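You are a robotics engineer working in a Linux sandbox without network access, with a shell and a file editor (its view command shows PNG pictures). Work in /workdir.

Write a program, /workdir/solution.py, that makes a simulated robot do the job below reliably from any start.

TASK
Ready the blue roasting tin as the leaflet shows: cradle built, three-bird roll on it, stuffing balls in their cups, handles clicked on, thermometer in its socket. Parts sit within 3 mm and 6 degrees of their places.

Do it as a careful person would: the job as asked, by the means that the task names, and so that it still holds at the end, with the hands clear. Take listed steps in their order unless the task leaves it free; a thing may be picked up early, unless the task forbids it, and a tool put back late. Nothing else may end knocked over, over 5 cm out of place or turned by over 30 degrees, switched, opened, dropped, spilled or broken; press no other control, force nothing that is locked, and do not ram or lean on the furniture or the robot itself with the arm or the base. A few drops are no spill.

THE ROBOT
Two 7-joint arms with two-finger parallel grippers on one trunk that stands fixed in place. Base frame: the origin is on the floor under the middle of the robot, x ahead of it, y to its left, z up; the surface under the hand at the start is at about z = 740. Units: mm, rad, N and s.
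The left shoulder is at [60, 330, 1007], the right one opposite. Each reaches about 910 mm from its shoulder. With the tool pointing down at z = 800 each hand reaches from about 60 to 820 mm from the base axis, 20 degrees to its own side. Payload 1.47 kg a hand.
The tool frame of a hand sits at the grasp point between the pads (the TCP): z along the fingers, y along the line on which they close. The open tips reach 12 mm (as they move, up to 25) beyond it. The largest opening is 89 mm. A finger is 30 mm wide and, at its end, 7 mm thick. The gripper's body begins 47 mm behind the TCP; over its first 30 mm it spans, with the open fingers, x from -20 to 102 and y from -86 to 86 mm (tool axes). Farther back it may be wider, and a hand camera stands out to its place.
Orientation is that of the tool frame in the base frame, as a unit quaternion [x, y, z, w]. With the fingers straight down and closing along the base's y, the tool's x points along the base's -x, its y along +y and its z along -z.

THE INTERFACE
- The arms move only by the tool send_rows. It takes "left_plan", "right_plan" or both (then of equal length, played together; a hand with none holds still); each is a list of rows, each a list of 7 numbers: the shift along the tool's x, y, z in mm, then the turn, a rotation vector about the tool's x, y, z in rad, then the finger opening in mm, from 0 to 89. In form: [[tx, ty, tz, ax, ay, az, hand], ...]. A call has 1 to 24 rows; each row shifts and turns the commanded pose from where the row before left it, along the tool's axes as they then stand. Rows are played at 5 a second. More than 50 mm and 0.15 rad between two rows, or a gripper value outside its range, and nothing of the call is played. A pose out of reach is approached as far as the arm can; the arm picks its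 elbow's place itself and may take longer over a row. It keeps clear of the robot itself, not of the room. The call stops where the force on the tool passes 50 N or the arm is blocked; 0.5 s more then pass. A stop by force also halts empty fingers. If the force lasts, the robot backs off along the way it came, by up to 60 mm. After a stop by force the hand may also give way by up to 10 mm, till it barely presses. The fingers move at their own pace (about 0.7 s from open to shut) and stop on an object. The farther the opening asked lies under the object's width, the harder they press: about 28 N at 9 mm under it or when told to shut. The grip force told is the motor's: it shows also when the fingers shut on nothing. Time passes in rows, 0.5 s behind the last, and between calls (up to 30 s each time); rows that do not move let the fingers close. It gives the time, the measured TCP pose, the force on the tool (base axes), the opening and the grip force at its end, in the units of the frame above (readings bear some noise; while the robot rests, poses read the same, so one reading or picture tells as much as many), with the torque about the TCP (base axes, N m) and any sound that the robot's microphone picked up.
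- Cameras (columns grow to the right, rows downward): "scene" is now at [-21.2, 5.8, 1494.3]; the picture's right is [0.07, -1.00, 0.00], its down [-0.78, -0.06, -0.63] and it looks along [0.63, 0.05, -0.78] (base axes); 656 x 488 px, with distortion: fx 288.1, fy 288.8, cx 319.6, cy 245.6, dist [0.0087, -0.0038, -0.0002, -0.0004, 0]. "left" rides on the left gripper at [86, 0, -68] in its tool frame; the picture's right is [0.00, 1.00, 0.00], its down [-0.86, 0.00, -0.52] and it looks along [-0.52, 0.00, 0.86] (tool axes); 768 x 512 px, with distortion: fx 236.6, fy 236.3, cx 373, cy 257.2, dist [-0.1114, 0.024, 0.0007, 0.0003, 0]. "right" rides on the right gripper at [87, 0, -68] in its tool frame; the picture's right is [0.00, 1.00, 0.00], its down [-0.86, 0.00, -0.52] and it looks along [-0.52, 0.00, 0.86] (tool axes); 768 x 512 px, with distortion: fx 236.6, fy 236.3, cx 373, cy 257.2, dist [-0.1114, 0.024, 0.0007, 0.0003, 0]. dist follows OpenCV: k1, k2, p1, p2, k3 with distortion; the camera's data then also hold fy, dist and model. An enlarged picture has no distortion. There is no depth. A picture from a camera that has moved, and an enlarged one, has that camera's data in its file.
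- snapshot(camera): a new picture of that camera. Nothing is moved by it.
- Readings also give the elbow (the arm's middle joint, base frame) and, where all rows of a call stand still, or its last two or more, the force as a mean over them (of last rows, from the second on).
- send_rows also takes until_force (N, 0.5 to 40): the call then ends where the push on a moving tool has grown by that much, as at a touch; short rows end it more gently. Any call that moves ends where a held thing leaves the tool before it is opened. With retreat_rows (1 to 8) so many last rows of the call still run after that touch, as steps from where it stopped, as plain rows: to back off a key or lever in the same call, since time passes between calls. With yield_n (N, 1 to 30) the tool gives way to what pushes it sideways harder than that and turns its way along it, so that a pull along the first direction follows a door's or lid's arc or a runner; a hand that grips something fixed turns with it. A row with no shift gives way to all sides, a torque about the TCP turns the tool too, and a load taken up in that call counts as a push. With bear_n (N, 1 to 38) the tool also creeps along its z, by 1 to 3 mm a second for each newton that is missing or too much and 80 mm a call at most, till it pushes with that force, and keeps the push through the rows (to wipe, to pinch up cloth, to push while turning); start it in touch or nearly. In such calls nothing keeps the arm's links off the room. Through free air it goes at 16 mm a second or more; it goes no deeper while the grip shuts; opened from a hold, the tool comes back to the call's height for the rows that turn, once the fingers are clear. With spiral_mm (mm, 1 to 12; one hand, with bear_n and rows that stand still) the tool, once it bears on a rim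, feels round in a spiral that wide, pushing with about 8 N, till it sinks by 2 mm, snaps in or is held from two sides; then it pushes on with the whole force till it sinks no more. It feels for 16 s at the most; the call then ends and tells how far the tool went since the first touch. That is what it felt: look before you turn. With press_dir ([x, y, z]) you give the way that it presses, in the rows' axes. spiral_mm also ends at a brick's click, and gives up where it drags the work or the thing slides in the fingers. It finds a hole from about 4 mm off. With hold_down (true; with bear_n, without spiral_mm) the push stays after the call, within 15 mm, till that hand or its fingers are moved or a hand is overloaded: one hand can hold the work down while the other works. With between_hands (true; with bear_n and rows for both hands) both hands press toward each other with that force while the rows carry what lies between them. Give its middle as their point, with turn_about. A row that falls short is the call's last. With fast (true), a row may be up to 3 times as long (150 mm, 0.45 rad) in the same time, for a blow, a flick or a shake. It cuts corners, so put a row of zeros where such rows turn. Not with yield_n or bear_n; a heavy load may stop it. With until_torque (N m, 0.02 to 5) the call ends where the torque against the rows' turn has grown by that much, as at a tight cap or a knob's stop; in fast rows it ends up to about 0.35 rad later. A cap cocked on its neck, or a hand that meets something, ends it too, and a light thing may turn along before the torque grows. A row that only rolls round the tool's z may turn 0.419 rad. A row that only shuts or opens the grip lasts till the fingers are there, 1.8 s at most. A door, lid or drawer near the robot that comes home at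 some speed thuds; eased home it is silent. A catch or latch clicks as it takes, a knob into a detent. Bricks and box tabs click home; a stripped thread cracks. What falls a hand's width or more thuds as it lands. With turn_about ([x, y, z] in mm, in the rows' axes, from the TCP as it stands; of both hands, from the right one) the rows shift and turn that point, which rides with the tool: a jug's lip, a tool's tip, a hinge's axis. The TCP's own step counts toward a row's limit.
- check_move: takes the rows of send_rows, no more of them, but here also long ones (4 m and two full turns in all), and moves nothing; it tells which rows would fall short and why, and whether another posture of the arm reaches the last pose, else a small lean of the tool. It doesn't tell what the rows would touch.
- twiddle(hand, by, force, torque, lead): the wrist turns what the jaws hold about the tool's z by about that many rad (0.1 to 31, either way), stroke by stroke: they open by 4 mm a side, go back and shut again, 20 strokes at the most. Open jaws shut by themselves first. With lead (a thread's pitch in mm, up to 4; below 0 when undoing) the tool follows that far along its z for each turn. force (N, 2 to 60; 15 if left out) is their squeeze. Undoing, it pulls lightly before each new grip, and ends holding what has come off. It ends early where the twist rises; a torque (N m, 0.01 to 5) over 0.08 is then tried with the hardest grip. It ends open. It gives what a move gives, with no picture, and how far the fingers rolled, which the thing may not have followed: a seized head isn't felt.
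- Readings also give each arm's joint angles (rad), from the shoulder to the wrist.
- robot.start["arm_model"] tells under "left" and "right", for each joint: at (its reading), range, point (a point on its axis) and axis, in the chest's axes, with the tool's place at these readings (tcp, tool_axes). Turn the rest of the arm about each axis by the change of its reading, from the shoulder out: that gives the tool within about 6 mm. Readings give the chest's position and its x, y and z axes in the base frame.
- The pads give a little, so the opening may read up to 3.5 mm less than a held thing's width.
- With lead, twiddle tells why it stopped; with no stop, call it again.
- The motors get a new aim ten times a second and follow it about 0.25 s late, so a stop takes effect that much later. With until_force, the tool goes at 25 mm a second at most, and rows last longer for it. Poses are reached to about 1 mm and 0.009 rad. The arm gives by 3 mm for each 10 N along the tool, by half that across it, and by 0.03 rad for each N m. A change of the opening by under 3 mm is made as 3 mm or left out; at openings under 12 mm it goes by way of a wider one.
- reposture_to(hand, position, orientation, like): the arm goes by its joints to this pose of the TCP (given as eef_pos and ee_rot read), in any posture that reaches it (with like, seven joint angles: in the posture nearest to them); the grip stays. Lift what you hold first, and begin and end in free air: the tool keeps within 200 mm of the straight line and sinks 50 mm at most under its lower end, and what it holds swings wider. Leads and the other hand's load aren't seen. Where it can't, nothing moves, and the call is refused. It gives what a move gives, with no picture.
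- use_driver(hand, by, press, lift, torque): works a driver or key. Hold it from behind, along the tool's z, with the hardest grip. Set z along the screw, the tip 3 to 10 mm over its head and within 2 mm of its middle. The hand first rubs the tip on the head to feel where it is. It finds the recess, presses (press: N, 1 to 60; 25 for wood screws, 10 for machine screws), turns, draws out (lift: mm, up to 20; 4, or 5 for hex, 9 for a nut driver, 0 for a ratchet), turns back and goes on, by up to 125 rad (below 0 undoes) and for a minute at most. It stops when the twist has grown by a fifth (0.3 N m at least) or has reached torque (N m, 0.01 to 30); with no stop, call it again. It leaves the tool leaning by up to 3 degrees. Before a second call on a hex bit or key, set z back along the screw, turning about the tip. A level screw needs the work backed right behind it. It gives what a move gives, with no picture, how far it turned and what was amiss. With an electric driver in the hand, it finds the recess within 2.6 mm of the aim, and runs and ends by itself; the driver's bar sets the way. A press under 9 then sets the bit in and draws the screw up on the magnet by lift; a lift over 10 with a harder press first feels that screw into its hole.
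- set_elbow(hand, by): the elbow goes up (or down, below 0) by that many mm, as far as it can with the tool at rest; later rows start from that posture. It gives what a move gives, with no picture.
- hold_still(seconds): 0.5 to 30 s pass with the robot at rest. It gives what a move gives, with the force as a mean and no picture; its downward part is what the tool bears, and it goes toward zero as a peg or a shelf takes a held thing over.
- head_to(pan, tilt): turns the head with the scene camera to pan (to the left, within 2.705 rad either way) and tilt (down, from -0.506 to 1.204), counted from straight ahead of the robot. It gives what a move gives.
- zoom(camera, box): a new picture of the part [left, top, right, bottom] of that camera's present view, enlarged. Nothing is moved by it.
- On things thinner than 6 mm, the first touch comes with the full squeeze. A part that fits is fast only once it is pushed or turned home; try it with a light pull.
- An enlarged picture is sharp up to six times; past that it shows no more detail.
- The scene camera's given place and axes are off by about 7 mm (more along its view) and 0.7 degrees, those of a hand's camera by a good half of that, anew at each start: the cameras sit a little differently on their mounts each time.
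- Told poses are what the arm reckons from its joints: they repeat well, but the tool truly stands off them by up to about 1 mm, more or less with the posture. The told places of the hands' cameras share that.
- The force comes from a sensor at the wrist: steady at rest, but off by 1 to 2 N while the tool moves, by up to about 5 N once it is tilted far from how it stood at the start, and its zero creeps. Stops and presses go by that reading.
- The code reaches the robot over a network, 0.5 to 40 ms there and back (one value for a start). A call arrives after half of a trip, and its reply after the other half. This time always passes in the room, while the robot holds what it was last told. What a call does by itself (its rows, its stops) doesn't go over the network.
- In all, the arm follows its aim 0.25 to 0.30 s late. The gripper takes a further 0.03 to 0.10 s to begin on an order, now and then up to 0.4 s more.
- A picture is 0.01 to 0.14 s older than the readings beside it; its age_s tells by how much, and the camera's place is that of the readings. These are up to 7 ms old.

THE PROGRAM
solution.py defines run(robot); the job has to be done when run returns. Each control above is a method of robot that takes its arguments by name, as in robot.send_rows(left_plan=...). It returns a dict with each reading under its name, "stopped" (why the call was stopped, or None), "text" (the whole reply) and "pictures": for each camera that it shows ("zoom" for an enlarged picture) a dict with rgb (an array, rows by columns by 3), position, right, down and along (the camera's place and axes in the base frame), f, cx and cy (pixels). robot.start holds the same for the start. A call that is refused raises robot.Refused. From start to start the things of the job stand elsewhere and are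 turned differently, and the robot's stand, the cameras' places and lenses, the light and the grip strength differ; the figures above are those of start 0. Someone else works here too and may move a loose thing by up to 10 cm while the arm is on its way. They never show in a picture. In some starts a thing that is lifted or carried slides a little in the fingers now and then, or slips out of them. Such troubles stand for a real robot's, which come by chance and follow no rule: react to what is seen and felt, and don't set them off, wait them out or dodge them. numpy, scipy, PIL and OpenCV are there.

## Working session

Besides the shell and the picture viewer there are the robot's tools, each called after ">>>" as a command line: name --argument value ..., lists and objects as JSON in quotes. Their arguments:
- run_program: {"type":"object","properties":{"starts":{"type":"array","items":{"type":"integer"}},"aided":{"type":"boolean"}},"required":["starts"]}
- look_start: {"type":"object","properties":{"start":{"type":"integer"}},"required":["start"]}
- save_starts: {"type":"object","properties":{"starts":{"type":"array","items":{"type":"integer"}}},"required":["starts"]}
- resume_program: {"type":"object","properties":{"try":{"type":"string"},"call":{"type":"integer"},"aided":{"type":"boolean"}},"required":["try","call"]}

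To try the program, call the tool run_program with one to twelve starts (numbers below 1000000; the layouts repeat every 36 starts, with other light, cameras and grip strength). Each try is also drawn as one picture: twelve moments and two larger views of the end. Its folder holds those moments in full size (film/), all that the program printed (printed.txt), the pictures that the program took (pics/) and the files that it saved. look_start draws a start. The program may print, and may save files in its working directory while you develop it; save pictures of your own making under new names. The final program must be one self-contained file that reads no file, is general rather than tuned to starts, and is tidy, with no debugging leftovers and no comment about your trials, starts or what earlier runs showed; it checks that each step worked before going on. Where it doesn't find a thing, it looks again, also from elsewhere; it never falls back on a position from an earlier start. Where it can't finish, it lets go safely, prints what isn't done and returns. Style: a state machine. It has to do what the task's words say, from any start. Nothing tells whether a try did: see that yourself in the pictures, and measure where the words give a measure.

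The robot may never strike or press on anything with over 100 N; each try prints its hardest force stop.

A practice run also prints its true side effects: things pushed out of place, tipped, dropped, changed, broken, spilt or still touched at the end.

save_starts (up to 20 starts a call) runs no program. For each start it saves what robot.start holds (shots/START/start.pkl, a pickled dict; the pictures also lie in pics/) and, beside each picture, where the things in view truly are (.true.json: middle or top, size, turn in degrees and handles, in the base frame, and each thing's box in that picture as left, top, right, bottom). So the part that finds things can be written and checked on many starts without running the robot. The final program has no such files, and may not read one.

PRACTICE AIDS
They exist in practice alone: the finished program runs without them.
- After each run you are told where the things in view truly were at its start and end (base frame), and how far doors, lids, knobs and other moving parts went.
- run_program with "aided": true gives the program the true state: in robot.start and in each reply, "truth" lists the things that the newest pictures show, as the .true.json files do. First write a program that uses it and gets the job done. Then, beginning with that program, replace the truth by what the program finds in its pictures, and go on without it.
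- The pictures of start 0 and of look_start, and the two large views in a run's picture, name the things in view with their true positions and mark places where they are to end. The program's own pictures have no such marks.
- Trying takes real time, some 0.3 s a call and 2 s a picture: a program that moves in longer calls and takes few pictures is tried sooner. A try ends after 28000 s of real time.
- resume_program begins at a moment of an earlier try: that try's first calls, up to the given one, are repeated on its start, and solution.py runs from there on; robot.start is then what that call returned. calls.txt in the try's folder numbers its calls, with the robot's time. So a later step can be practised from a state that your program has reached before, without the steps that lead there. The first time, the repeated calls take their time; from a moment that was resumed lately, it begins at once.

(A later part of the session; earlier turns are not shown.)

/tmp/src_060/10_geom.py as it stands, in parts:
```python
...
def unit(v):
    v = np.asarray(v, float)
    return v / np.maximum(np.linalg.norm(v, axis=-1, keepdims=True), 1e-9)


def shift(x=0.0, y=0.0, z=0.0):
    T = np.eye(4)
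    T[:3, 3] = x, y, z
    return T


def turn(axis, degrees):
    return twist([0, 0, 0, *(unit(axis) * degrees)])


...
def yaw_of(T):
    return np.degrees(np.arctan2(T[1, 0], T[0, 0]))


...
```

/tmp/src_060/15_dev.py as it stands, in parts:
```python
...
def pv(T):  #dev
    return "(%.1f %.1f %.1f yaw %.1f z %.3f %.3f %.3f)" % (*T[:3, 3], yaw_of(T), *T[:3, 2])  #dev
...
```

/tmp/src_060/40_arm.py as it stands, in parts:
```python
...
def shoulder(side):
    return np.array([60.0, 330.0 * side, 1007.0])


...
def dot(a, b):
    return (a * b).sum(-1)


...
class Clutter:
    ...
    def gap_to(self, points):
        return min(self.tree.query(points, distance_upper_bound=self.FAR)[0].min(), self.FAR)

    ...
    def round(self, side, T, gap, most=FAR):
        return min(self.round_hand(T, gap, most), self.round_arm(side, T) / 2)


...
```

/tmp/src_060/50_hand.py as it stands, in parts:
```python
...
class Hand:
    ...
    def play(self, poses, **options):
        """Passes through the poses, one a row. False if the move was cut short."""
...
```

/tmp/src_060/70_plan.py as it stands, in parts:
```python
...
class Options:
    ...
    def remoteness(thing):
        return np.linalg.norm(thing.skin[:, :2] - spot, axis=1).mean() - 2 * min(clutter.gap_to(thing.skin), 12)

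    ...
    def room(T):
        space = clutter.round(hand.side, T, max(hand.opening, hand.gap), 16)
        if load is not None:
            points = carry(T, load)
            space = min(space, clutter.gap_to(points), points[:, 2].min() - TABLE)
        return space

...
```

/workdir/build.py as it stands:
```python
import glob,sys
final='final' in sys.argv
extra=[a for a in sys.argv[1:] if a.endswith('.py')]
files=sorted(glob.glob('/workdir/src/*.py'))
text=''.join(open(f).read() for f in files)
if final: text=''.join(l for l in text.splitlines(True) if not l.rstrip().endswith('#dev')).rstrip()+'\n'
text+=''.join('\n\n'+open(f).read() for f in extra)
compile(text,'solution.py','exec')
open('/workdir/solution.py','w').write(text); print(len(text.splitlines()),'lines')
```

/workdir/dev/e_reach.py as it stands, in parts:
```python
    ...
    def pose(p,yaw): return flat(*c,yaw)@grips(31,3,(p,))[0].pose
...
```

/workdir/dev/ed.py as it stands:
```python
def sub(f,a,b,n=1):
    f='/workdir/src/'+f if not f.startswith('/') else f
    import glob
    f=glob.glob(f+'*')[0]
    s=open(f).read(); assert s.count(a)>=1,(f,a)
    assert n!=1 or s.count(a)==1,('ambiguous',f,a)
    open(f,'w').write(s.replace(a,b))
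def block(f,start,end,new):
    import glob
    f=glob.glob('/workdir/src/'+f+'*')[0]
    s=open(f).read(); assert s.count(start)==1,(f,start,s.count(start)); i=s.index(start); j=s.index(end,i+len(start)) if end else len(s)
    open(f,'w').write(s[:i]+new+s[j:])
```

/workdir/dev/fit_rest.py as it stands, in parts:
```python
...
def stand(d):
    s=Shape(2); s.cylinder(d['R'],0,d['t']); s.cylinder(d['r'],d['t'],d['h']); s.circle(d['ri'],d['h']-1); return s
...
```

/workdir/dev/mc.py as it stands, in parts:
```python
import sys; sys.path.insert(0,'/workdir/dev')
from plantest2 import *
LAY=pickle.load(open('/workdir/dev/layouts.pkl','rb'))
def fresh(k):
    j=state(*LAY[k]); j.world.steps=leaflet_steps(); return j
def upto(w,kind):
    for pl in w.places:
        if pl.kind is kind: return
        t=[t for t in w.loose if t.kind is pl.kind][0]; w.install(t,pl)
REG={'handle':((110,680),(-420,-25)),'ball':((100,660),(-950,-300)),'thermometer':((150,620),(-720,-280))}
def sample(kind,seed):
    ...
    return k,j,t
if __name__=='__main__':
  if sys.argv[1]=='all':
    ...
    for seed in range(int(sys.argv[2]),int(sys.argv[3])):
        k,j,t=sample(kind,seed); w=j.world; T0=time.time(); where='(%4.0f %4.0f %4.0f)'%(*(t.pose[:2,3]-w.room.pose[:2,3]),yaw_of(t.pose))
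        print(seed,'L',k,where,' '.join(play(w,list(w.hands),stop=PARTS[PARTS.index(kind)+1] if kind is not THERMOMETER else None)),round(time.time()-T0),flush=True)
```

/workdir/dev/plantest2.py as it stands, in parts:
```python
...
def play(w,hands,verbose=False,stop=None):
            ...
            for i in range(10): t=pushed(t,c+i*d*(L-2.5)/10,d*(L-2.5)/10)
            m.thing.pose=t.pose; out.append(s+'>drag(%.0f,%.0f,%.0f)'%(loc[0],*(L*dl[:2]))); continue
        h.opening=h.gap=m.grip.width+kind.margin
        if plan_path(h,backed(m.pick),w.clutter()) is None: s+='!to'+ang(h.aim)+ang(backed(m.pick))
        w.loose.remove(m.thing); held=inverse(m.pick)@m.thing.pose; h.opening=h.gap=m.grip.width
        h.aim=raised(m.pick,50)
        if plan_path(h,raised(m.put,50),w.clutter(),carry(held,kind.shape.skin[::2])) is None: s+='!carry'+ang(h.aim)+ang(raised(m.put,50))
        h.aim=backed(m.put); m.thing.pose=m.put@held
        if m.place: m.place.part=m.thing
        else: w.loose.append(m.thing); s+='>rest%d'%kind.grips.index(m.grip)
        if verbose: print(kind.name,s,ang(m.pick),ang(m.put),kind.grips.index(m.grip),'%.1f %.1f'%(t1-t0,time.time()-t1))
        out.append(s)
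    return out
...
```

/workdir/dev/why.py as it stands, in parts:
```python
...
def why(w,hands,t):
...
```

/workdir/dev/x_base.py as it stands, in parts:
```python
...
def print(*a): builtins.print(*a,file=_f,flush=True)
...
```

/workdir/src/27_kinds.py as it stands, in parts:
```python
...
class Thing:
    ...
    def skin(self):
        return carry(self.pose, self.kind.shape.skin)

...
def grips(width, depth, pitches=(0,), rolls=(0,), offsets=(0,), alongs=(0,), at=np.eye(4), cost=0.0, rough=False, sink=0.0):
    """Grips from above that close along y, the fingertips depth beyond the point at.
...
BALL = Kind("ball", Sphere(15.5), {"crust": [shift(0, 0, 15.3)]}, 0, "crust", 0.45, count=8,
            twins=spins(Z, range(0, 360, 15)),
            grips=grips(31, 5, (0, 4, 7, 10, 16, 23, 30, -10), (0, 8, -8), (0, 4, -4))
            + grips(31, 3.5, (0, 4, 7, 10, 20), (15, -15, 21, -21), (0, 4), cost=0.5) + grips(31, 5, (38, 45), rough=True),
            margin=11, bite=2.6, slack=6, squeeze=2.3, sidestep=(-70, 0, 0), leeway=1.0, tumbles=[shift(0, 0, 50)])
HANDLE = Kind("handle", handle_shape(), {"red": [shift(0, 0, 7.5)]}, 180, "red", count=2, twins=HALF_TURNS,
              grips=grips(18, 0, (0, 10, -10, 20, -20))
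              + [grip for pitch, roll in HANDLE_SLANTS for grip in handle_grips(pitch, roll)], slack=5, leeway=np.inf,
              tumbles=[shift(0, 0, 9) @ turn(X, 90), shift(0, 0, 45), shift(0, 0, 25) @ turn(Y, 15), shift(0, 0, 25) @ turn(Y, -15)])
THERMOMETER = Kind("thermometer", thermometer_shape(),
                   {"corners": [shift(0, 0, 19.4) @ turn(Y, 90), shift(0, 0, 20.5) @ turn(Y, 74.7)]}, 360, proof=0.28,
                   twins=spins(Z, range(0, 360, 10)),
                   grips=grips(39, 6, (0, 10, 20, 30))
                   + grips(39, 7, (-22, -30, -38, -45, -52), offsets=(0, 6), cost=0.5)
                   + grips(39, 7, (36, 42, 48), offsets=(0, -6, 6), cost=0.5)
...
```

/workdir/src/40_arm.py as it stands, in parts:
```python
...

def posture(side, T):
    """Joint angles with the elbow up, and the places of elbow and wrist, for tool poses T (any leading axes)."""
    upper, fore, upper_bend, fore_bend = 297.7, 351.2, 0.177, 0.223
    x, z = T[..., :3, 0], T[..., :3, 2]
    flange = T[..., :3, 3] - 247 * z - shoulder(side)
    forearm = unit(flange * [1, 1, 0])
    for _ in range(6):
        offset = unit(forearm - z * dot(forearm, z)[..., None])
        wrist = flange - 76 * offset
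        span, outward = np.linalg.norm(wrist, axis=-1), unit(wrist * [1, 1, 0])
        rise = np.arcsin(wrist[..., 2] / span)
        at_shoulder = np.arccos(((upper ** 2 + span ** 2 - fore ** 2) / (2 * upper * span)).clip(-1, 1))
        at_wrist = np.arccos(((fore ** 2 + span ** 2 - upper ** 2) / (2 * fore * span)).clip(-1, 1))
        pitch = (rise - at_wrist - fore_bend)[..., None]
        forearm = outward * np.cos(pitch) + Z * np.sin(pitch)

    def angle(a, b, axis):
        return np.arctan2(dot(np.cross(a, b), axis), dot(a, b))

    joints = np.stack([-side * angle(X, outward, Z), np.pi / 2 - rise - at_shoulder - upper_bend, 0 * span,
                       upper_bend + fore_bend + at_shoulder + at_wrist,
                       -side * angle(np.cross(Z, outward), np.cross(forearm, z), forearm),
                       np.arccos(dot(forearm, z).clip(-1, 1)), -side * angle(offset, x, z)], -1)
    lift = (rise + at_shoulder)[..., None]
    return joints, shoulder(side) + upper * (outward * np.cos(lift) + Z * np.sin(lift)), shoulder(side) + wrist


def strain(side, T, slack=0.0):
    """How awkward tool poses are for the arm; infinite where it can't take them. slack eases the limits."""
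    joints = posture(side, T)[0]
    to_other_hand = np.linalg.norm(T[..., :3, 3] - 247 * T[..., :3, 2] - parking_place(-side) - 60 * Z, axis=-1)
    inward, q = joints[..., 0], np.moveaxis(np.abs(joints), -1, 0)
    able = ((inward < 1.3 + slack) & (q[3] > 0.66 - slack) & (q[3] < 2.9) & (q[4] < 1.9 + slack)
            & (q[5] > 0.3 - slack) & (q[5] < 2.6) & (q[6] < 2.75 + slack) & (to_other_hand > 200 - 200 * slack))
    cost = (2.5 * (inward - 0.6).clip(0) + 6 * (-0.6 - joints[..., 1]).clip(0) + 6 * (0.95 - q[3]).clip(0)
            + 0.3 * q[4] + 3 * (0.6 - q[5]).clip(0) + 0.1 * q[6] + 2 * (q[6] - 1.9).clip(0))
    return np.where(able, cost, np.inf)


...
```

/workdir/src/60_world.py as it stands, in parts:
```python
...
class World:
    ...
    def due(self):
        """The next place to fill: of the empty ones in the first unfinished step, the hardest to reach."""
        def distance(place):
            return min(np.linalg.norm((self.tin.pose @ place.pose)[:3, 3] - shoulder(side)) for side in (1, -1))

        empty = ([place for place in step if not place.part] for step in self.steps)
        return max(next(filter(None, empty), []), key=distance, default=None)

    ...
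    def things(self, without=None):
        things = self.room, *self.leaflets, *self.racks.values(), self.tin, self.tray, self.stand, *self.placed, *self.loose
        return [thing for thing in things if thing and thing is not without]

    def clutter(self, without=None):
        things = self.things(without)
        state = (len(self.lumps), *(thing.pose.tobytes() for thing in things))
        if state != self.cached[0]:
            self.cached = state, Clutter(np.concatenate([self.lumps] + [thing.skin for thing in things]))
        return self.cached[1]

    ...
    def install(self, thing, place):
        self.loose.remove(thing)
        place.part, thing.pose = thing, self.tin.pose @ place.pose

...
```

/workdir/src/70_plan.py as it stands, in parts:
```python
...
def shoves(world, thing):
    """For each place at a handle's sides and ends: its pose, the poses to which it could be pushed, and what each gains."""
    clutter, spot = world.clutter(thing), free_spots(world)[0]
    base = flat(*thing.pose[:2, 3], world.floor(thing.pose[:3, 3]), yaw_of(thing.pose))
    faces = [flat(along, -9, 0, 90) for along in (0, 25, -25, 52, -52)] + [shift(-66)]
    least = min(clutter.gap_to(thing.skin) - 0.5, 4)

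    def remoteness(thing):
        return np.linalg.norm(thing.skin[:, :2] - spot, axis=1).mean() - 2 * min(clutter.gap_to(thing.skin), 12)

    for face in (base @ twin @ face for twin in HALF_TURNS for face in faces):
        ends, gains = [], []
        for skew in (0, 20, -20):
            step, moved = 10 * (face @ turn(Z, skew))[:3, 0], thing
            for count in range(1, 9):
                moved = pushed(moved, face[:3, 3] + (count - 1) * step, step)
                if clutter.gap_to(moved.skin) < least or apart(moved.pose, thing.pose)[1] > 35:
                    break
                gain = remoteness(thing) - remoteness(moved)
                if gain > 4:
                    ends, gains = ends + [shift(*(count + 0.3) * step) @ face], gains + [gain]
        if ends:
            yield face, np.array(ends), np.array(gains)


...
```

```bash
cd /workdir; cat > /tmp/e3.py <<'E'
import sys; sys.path.insert(0,'/workdir/dev')
from ed import *
sub('40_','''def posture(side, T):''','''def reaching_out(side, T):
    """Whether the tool points far out in line with the arm. There the wrist can straighten without having to flip."""
    reach = (T[..., :3, 3] - shoulder(side)) * [1, 1, 0]
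    outward, z = unit(reach), T[..., :3, 2]
    return (dot(reach, outward) > 760) & (dot(z, outward) > 0.6) & (np.abs(dot(z, np.cross(Z, outward))) < 0.11)


def posture(side, T):''')
sub('40_','''    forearm = unit(flange * [1, 1, 0])
    for _ in range(6):
        offset = unit(forearm - z * dot(forearm, z)[..., None])
''','''    forearm, upward, in_line = unit(flange * [1, 1, 0]), unit(Z - z * z[..., 2:]), reaching_out(side, T)
    for _ in range(6):
        straight = in_line & (dot(forearm, upward) < 0.3)
        offset = np.where(straight[..., None], upward, unit(forearm - z * dot(forearm, z)[..., None]))
''')
sub('40_','''np.cross(forearm, z), forearm),
                       np.arccos(dot(forearm, z).clip(-1, 1)), -side''','''np.cross(offset, z), forearm),
                       np.arctan2(dot(forearm, offset), dot(forearm, z)), -side''')
sub('40_','''            & (q[5] > 0.3 - slack) & (q[5] < 2.6) & (q[6] < 2.75 + slack) & (to_other_hand > 200 - 200 * slack))''',
'''            & ((q[5] > 0.3 - slack) | reaching_out(side, T)) & (q[5] < 2.6) & (q[6] < 2.75 + slack)
            & (to_other_hand > 200 - 200 * slack))''')
sub('40_','3 * (0.6 - q[5]).clip(0)','3 * (0.6 - joints[..., 5]).clip(0)')
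sub('27_',''' + grips(31, 5, (38, 45), rough=True),''','''
            + grips(31, 5, (38,), rough=True) + grips(31, 3.5, (45, 50, 55), rough=True),''')
E
python3 /tmp/e3.py; python3 build.py; cat src/10_geom.py | sed -n 1,82p; cat > /tmp/t3.py <<'E'
import sys; sys.path.insert(0,'/workdir/dev')
from mc import *
from why import why
for d in (0,8,16,24,32):
    j=fresh(35); w=j.world; upto(w,BALL)
    t=min((t for t in w.loose if t.kind is BALL),key=lambda t:np.linalg.norm(t.pose[:2,3]-(878,-29)))
    for u in [u for u in w.loose if u.kind is BALL and u is not t]: w.install(u,w.due())
    t.pose[:2,3]=(882+d,-37)
    print(play(w,list(w.hands),True,stop=HANDLE))
E
python3 /tmp/t3.py
```

```text
2518 lines
import copy
import functools
import itertools
from collections import Counter
from contextlib import suppress
from dataclasses import dataclass
from enum import Enum, auto

import cv2
import numpy as np
from scipy.optimize import least_squares
from scipy.spatial import cKDTree
from scipy.spatial.transform import Rotation

# ---------------------------------------------------------------- rigid poses (4 x 4, mm)

X, Y, Z = np.eye(3)


def unit(v):
    v = np.asarray(v, float)
    return v / np.maximum(np.linalg.norm(v, axis=-1, keepdims=True), 1e-9)


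def shift(x=0.0, y=0.0, z=0.0):
    T = np.eye(4)
    T[:3, 3] = x, y, z
    return T


def turn(axis, degrees):
    return twist([0, 0, 0, *(unit(axis) * degrees)])


def twist(v):
    """The pose with shift v[:3] and rotation vector v[3:] (degrees)."""
    T = shift(*v[:3])
    T[:3, :3] = cv2.Rodrigues(np.radians(np.asarray(v[3:], float)))[0]
    return T


def untwist(T):
    return np.r_[T[:3, 3], Rotation.from_matrix(T[:3, :3]).as_rotvec(degrees=True)]


def inverse(T):
    out = np.eye(4)
    out[:3, :3] = T[:3, :3].T
    out[:3, 3] = -T[:3, :3].T @ T[:3, 3]
    return out


def carry(T, points):
    return np.asarray(points, float) @ T[:3, :3].T + T[:3, 3]


def flat(x, y, z, yaw):
    return shift(x, y, z) @ turn(Z, yaw)


def yaw_of(T):
    return np.degrees(np.arctan2(T[1, 0], T[0, 0]))


def wrap(degrees, period=360.0):
    return (degrees + period / 2) % period - period / 2


def apart(A, B):
    """Distance (mm) and angle (degrees) between two poses."""
    v = untwist(inverse(A) @ B)
    return np.linalg.norm(v[:3]), np.linalg.norm(v[3:])


def axes_pose(origin, x, z):
    z = unit(z)
    x = unit(x - z * (z @ x))
    T = shift(*origin)
    T[:3, :3] = np.c_[x, np.cross(z, x), z]
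    return T


ball r>rest113 ( 868  -41 770 y  15 l45) ( 449   47 770 y 120 l45) 113 1.8 0.3
ball l ( 441   60 775 y -30 l 0) ( 437  303 779 y -85 l 0) 0 1.2 0.4
['r>rest113', 'l']
ball r>rest114 ( 874  -41 769 y  15 l50) ( 453   49 769 y 135 l50) 114 1.9 0.3
ball l ( 441   60 775 y -30 l 0) ( 437  303 779 y -85 l 0) 0 1.3 0.4
['r>rest114', 'l']
['ball:NONE', '[898. -37. 755.][437. 303. 759.]']
['ball:NONE', '[906. -37. 755.][437. 303. 759.]']
['ball:NONE', '[914. -37. 755.][437. 303. 759.]']
```

```bash
cd /workdir; cat > /tmp/t3.py <<'E'
import sys; sys.path.insert(0,'/workdir/dev')
from mc import *
from why import why
j=fresh(16); w=j.world; print(LAY[16],pv(w.room.pose),pv(w.tin.pose),pv(w.tray.pose),[pv(l.pose) for l in w.leaflets],w.stand and pv(w.stand.pose))
upto(w,THERMOMETER); t=w.loose[0]; print(pv(t.pose))
print(play(w,list(w.hands),True))
j=fresh(16); w=j.world;upto(w,THERMOMETER); t=w.loose[0]
why(w,j.hands,t)
E
python3 /tmp/t3.py 2>&1 | cut -c1-220; ls -d runs/*_start16 runs/*_start52; grep -h "move.*thermo" runs/*_start16/log.txt | cut -c1-200
```

```text
('040_start16', 11) (230.0 614.1 740.0 yaw 0.0 z 0.000 0.000 1.000) (581.6 213.4 740.0 yaw -1.6 z 0.000 0.000 1.000) (622.6 -141.9 740.0 yaw 0.0 z 0.000 0.000 1.000) ['(848.1 190.7 740.0 yaw -0.2 z 0.000 0.000 1.000)', '
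(662.7 47.7 760.1 yaw -163.6 z 0.952 0.306 -0.021)
thermometer l>rest33 ( 663   48 792 y -72 l 1) ( 433 -104 791 y -60 l15) 33 2.2 0.2
thermometer l ( 452  -93 771 y-150 l53) ( 705  209 841 y-172 l22) 4 0.4 0.3
['l>rest33', 'l']
3   l ( 678   53 769 y  18 l61) [inf inf inf] -72.3 -47.4
6   l ( 676   54 768 y-168 l62) [inf inf inf] -10.0 -47.0
7   l ( 674   51 774 y-162 l61) [inf inf inf] -10.5 -47.2
8   l ( 674   57 769 y-177 l59) [inf inf inf] -18.4 -32.4
9   l ( 670   58 773 y-177 l59) [inf inf inf] -10.0 -27.3
10   l ( 674   53 772 y-166 l47) [inf inf inf] -0.9 -10.4
11   l ( 670   53 776 y-166 l47) [inf inf inf] 1.6 -5.4
12   l ( 673   51 773 y-162 l39) [inf inf inf] 8.8 14.7
13   l ( 669   50 777 y-162 l39) [inf inf inf] 8.8 20.3
14   l ( 676   52 770 y  18 l55) [inf inf inf] -48.2 -47.7
15   l ( 673   51 775 y  18 l55) [inf inf inf] -38.4 -47.9
16   l ( 679   53 765 y  18 l55) [inf inf inf] -58.1 -50.9
17   l ( 675   52 771 y  18 l49) [inf inf inf] -22.2 -34.7
18   l ( 671   50 776 y  18 l49) [inf inf inf] -13.1 -31.3
19   l ( 679   53 767 y  18 l49) [inf inf inf] -31.3 -40.3
20   l ( 673   53 772 y  14 l44) [inf inf inf] -3.3 5.3
21   l ( 670   50 777 y  18 l43) [inf inf inf] -2.3 -1.7
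22   l ( 678   53 768 y  18 l43) [inf inf inf] -4.5 -12.0
23 R l ( 669   61 773 y   7 l49) [0.4 1.7 0.3] -23.2 23.0
24 R l ( 672   51 776 y-162 l31) [inf inf inf] 8.8 57.3
25 R l ( 667   52 778 y  17 l19) [0.1 0.9 0.1] 0.4 79.8
26 R l ( 667   52 778 y-163 l19) [1.9 2.5 1.8] 0.4 79.8
27 R l ( 663   48 779 y  18 l 1) [0.1 0.1 0.1] 12.0 111.6
28 R l ( 662   51 779 y-162 l10) [1.7 1.6 1.6] 12.0 91.7
29 R l ( 658   46 779 y  18 l14) [0.2 0.2 0.2] 12.0 124.5
30 R l ( 657   49 778 y-161 l17) [1.5 1.2 1.2] 12.0 105.3
31 R l ( 654   45 777 y  18 l29) [0.7 0.4 0.4] 12.0 110.5
32 R l ( 654   45 777 y-162 l29) [0.7 0.4 0.5] 12.0 110.5
33 R l ( 660   58 790 y -72 l20) [0.3 0.2 0.2] 12.0 84.0
34 R l ( 660   58 790 y -72 l20) [0.3 0.2 0.2] 12.0 84.0
35 R l ( 660   58 790 y -72 l20) [0.3 0.2 0.2] 12.0 84.0
36 R l ( 639   44 780 y-162 l10) [1.6 1.6 1.6] 12.0 99.4
37 R l ( 639   44 780 y-162 l12) [1.7 1.7 1.7] 12.0 95.7
38 R l ( 639   43 780 y-162 l 8) [1.5 1.5 1.5] 12.0 103.2
39 R l ( 644   45 779 y-163 l19) [1.9 1.8 1.8] 12.0 81.7
40 R l ( 644   46 779 y-160 l20) [1.9 1.8 1.8] 12.0 77.7
41 R l ( 644   44 779 y-166 l18) [1.9 1.8 1.8] 12.0 86.7
42 R l ( 634   42 780 y-161 l17) [1.5 1.2 1.2] 12.0 105.1
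43 R l ( 634   43 779 y-164 l18) [1.9 1.6 1.6] 12.0 99.5
44 R l ( 635   41 780 y-158 l15) [1.1 0.8 0.9] 12.0 112.2
45 R l ( 650   43 778 y-162 l31) [inf inf inf] 12.0 79.1
46 R l ( 649   44 778 y-156 l31) [inf inf inf] 12.0 80.0
47 R l ( 645   57 770 y 176 l62) [2.1 2.1 2.2] -25.9 -25.5
48 R l ( 631   37 778 y-162 l29) [0.7 0.4 0.5] 12.0 115.2
49 R l ( 631   39 778 y-168 l28) [1.  0.7 0.7] 12.0 106.1
50 R l ( 630   39 778 y-154 l29) [1.1 0.9 0.9] 12.0 100.3
51 R l ( 653   47 774 y-166 l47) [inf inf inf] 7.1 10.5
52 R l ( 653   46 775 y-153 l45) [inf inf inf] 11.6 12.9
53 R l ( 653   45 775 y-175 l45) [inf inf inf] 6.9 8.9
54 R l ( 627   36 775 y-162 l44) [0.6 0.7 0.5] 5.0 107.2
55 R l ( 627   38 775 y-171 l43) [0.9 0.8 0.9] 9.7 95.7
56 R l ( 626   39 775 y-145 l44) [1.2 1.  1.1] 2.1 87.1
57 R l ( 628   40 780 y-162 l10) [1.6 1.6 1.5] 12.0 104.3
58 R l ( 628   41 780 y-162 l12) [1.7 1.7 1.6] 12.0 100.7
59 R l ( 628   39 780 y-162 l 8) [1.5 1.5 1.5] 12.0 107.9
60 R l ( 633   42 780 y-163 l19) [1.9 1.8 1.8] 12.0 83.6
61 R l ( 632   42 779 y-160 l20) [1.9 1.8 1.8] 12.0 79.4
62 R l ( 633   41 780 y-166 l18) [1.9 1.8 1.8] 12.0 88.8
63 R l ( 623   38 780 y-161 l17) [1.5 1.2 1.2] 12.0 105.7
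64 R l ( 623   39 780 y-164 l18) [1.9 1.6 1.6] 12.0 100.2
65 R l ( 623   38 780 y-158 l15) [1.1 0.8 0.9] 12.0 112.6
66 R l ( 638   40 778 y-162 l31) [inf inf inf] 12.0 84.8
67 R l ( 638   41 778 y-156 l31) [inf inf inf] 12.0 78.0
68 R l ( 633   53 770 y 176 l62) [2.  2.1 2.1] -26.0 -26.0
69 R l ( 619   34 778 y-162 l29) [0.7 0.4 0.5] 12.0 117.9
70 R l ( 619   35 778 y-168 l28) [1.  0.7 0.7] 12.0 108.6
71 R l ( 619   36 778 y-154 l29) [1.1 0.9 0.9] 12.0 102.9
72 R l ( 641   43 774 y-166 l47) [inf inf inf] 7.6 21.6
73 R l ( 641   43 775 y-153 l45) [inf inf inf] 12.0 24.2
74 R l ( 642   42 775 y-175 l45) [inf inf inf] 7.4 19.9
75 R l ( 615   32 775 y-162 l44) [0.6 0.7 0.5] 6.2 112.5
76 R l ( 615   34 775 y-171 l43) [0.9 0.8 0.8] 10.2 100.5
77 R l ( 615   33 775 y-149 l43) [0.7 0.7 0.6] 6.8 106.7
runs/027_start16
runs/028_start16
runs/040_start16
move left thermometer (663.6 47.8 790.5 yaw -71.6 z -0.023 -0.007 -1.000) -> (432.7 -104.2 791.3 yaw -60.0 z 0.229 0.132 -0.965) False
move left thermometer (452.0 -93.5 770.1 yaw -150.3 z -0.689 -0.398 -0.606) -> (704.7 209.3 840.8 yaw -171.4 z 0.370 0.056 -0.927) True
move left thermometer (663.4 47.9 792.1 yaw -72.2 z -0.020 -0.006 -1.000) -> (432.7 -104.2 791.3 yaw -60.0 z 0.229 0.132 -0.965) False
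move left thermometer (451.5 -93.7 769.3 yaw -150.2 z -0.690 -0.399 -0.603) -> (704.7 209.1 840.8 yaw -171.5 z 0.370 0.055 -0.927) Truels: cannot access 'runs/*_start52': No such file or directory
```

```bash
cd /workdir; python3 - <<'E'
import sys; sys.path.insert(0,'/workdir/dev')
from ed import *
sub('/workdir/dev/plantest2.py','if m.place: m.place.part=m.thing','if m.place: m.place.part=m.thing; m.thing.pose=w.tin.pose@m.place.pose')
sub('/workdir/dev/mc.py',"  else:\n    kind=","""  elif sys.argv[1]=='stand':
    for seed in range(int(sys.argv[2]),int(sys.argv[3])):
        k,j,tag=restand(seed); T0=time.time(); print(seed,'L',k,tag,' '.join(play(j.world,list(j.world.hands))),round(time.time()-T0),flush=True)
  else:
    kind=""")
sub('/workdir/dev/mc.py',"if __name__","""STANDS=[(x,y) for x in (180,230,280) for y in (515,565,615,665) if (x,y)!=(280,665)]
def restand(seed):
    rng=np.random.default_rng(seed); k=int(rng.integers(36)); j=fresh(k); w=j.world
    new=np.array(STANDS[rng.integers(len(STANDS))]); d=np.r_[new-w.room.pose[:2,3],0]; old=w.room.pose[:2,3].round()
    for t in w.things(): t.pose=shift(*d)@t.pose
    w.lumps=w.lumps+d
    flip=rng.random()<0.3
    if flip: w.tin.pose=w.tin.pose@turn(Z,180)
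    return k,j,f'{old}->{new} tin {w.tin.pose[:2,3].round()} {yaw_of(w.tin.pose):.0f}'
if __name__""")
E
(timeout 570 python3 dev/mc.py handle 0 200 > /tmp/a0.txt 2>&1 &); timeout 570 python3 dev/mc.py stand 0 100 > /tmp/a1.txt 2>&1; sleep 2; wc -l /tmp/a0.txt /tmp/a1.txt; grep -h "NONE\|!\|Error" /tmp/a0.txt /tmp/a1.txt | cut -c1-260; awk '{print $NF}' /tmp/a0.txt | sort -n | tail -3
```

```text
  166 /tmp/a0.txt
   25 /tmp/a1.txt
  191 total
61 L 15 ( 357  -26   -1) l>rest43 l l>drag(84,-22,-8) handle:NONE [517. 538. 748.][565. 206. 827.] 13
91 L 26 ( 629  -96  105) l>drag(0,-0,-83) l l>drag(75,-78,28) l>drag(-12,-15,40) l!carry( 834  465 822 y 112 l17)( 431  100 822 y -30 l17)>rest98 l 16
152 L 24 ( 649  -96   81) l>drag(-0,-28,-78) l l>drag(27,-15,40) l>drag(75,-83,-0) l>drag(74,-59,22) l>drag(83,-33,0) handle:NONE [897. 350. 748.][615. 255. 827.] 15
153 L 25 ( 583 -226  -88) l>drag(2,28,78) l>rest10 r l>drag(-84,83,0) l>drag(-83,83,0) l>drag(-83,33,0) l>drag(-78,53,0) handle:NONE [871.  47. 748.][665. 155. 827.] 11
17 L 26 [232. 614.]->[280 565] tin [663. 111.] 90 l l l l l l l r r l l l r r r l l>rest10 l l>drag(0,-28,-78) l thermometer:NONE [ 890. -110.  759.][663. 240. 808.] 25
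13
15
16
```

```bash
cd /workdir; python3 - <<'E'
import sys; sys.path.insert(0,'/workdir/dev')
from ed import *
sub('70_','''    def remoteness(thing):
        return np.linalg.norm(thing.skin[:, :2] - spot, axis=1).mean() - 2 * min(clutter.gap_to(thing.skin), 12)
''','''    def remoteness(thing):
        headroom = min(tall.query(thing.pose[:2, 3])[0], 70)
        return np.linalg.norm(thing.skin[:, :2] - spot, axis=1).mean() - 2 * min(clutter.gap_to(thing.skin), 12) - 1.5 * headroom
''')
sub('70_','''    least = min(clutter.gap_to(thing.skin) - 0.5, 4)
''','''    least, tall = min(clutter.gap_to(thing.skin) - 0.5, 4), cKDTree(clutter.tall[:, :2])
''')
E
cp /tmp/a0.txt /tmp/h_old.txt; grep -c drag /tmp/h_old.txt
(timeout 570 python3 dev/mc.py handle 0 84 > /tmp/a0.txt 2>&1 &); timeout 570 python3 dev/mc.py handle 84 166 > /tmp/a1.txt 2>&1; sleep 20; cat /tmp/a0.txt /tmp/a1.txt > /tmp/h_new.txt; wc -l /tmp/h_new.txt; grep -h "NONE\|!\|Error" /tmp/h_new.txt | cut -c1-260; for f in old new; do grep -o drag /tmp/h_$f.txt | wc -l; done; grep "^\(61\|91\|152\|153\) " /tmp/h_new.txt | cut -c1-250
```

```text
58
166 /tmp/h_new.txt
149 L 11 ( 676 -146  165) l>drag(2,28,78) l>rest10 l l>drag(52,8,-22) handle:NONE [953. 429. 748.][665. 205. 827.] 7
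153 L 25 ( 583 -226  -88) l>drag(2,28,78) l>rest10 r l>drag(-84,83,0) l>drag(-83,83,0) l>drag(72,-12,-4) l>drag(-83,73,0) l>drag(-83,12,-4) handle:NONE [866.  57. 748.][665. 155. 827.] 13
71
70
61 L 15 ( 357  -26   -1) l>rest43 l l>drag(-84,40,-15) l>drag(-26,22,-59) l>rest94 l 12
91 L 26 ( 629  -96  105) l>drag(0,-0,-83) l l>drag(8,-15,40) l>rest97 l 7
152 L 24 ( 649  -96   81) l>drag(-0,-0,-83) l l>drag(27,-15,40) l>drag(-25,-8,22) l>rest99 l 8
153 L 25 ( 583 -226  -88) l>drag(2,28,78) l>rest10 r l>drag(-84,83,0) l>drag(-83,83,0) l>drag(72,-12,-4) l>drag(-83,73,0) l>drag(-83,12,-4) handle:NONE [866.  57. 748.][665. 155. 827.] 13
```

```bash
cd /workdir; sed -i "s/'thermometer':((150,620),(-720,-280))/'thermometer':((450,625),(-720,-280))/" dev/mc.py; python3 - <<'E'
import sys; sys.path.insert(0,'/workdir/dev')
from ed import *
sub('/workdir/dev/mc.py',"where='(%4.0f %4.0f %4.0f)'%(*(t.pose[:2,3]-w.room.pose[:2,3]),yaw_of(t.pose))","where='(%4.0f %4.0f %4.0f) d%.0f'%(*(t.pose[:2,3]-w.room.pose[:2,3]),yaw_of(t.pose),min(np.linalg.norm(t.pose[:3,3]-shoulder(s)) for s in (1,-1)))")
E
(timeout 500 python3 dev/mc.py thermometer 0 300 > /tmp/a0.txt 2>&1 &); timeout 500 python3 dev/mc.py ball 0 300 > /tmp/a1.txt 2>&1; sleep 2; wc -l /tmp/a0.txt /tmp/a1.txt; grep -h "NONE\|!\|Error" /tmp/a0.txt /tmp/a1.txt | cut -c1-260
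```

```text
 166 /tmp/a0.txt
  41 /tmp/a1.txt
 207 total
0 L 30 ( 578 -481  -23) d889 thermometer:NONE [860.  33. 760.][665. -69. 808.] 8
16 L 19 ( 567 -622   -5) d886 thermometer:NONE [847.  -6. 760.][664.  31. 808.] 7
162 L 19 ( 623 -700  146) d912 thermometer:NONE [903. -84. 760.][664.  31. 808.] 10
8 L 25 ( 653 -743  -76) d916 l r l l r r r ball:NONE [ 935. -228.  755.][580. 159. 759.] 11
```

```bash
cd /workdir; python3 build.py; rm -rf /tmp/src_064; cp -r src /tmp/src_064
```

```text
2519 lines
```

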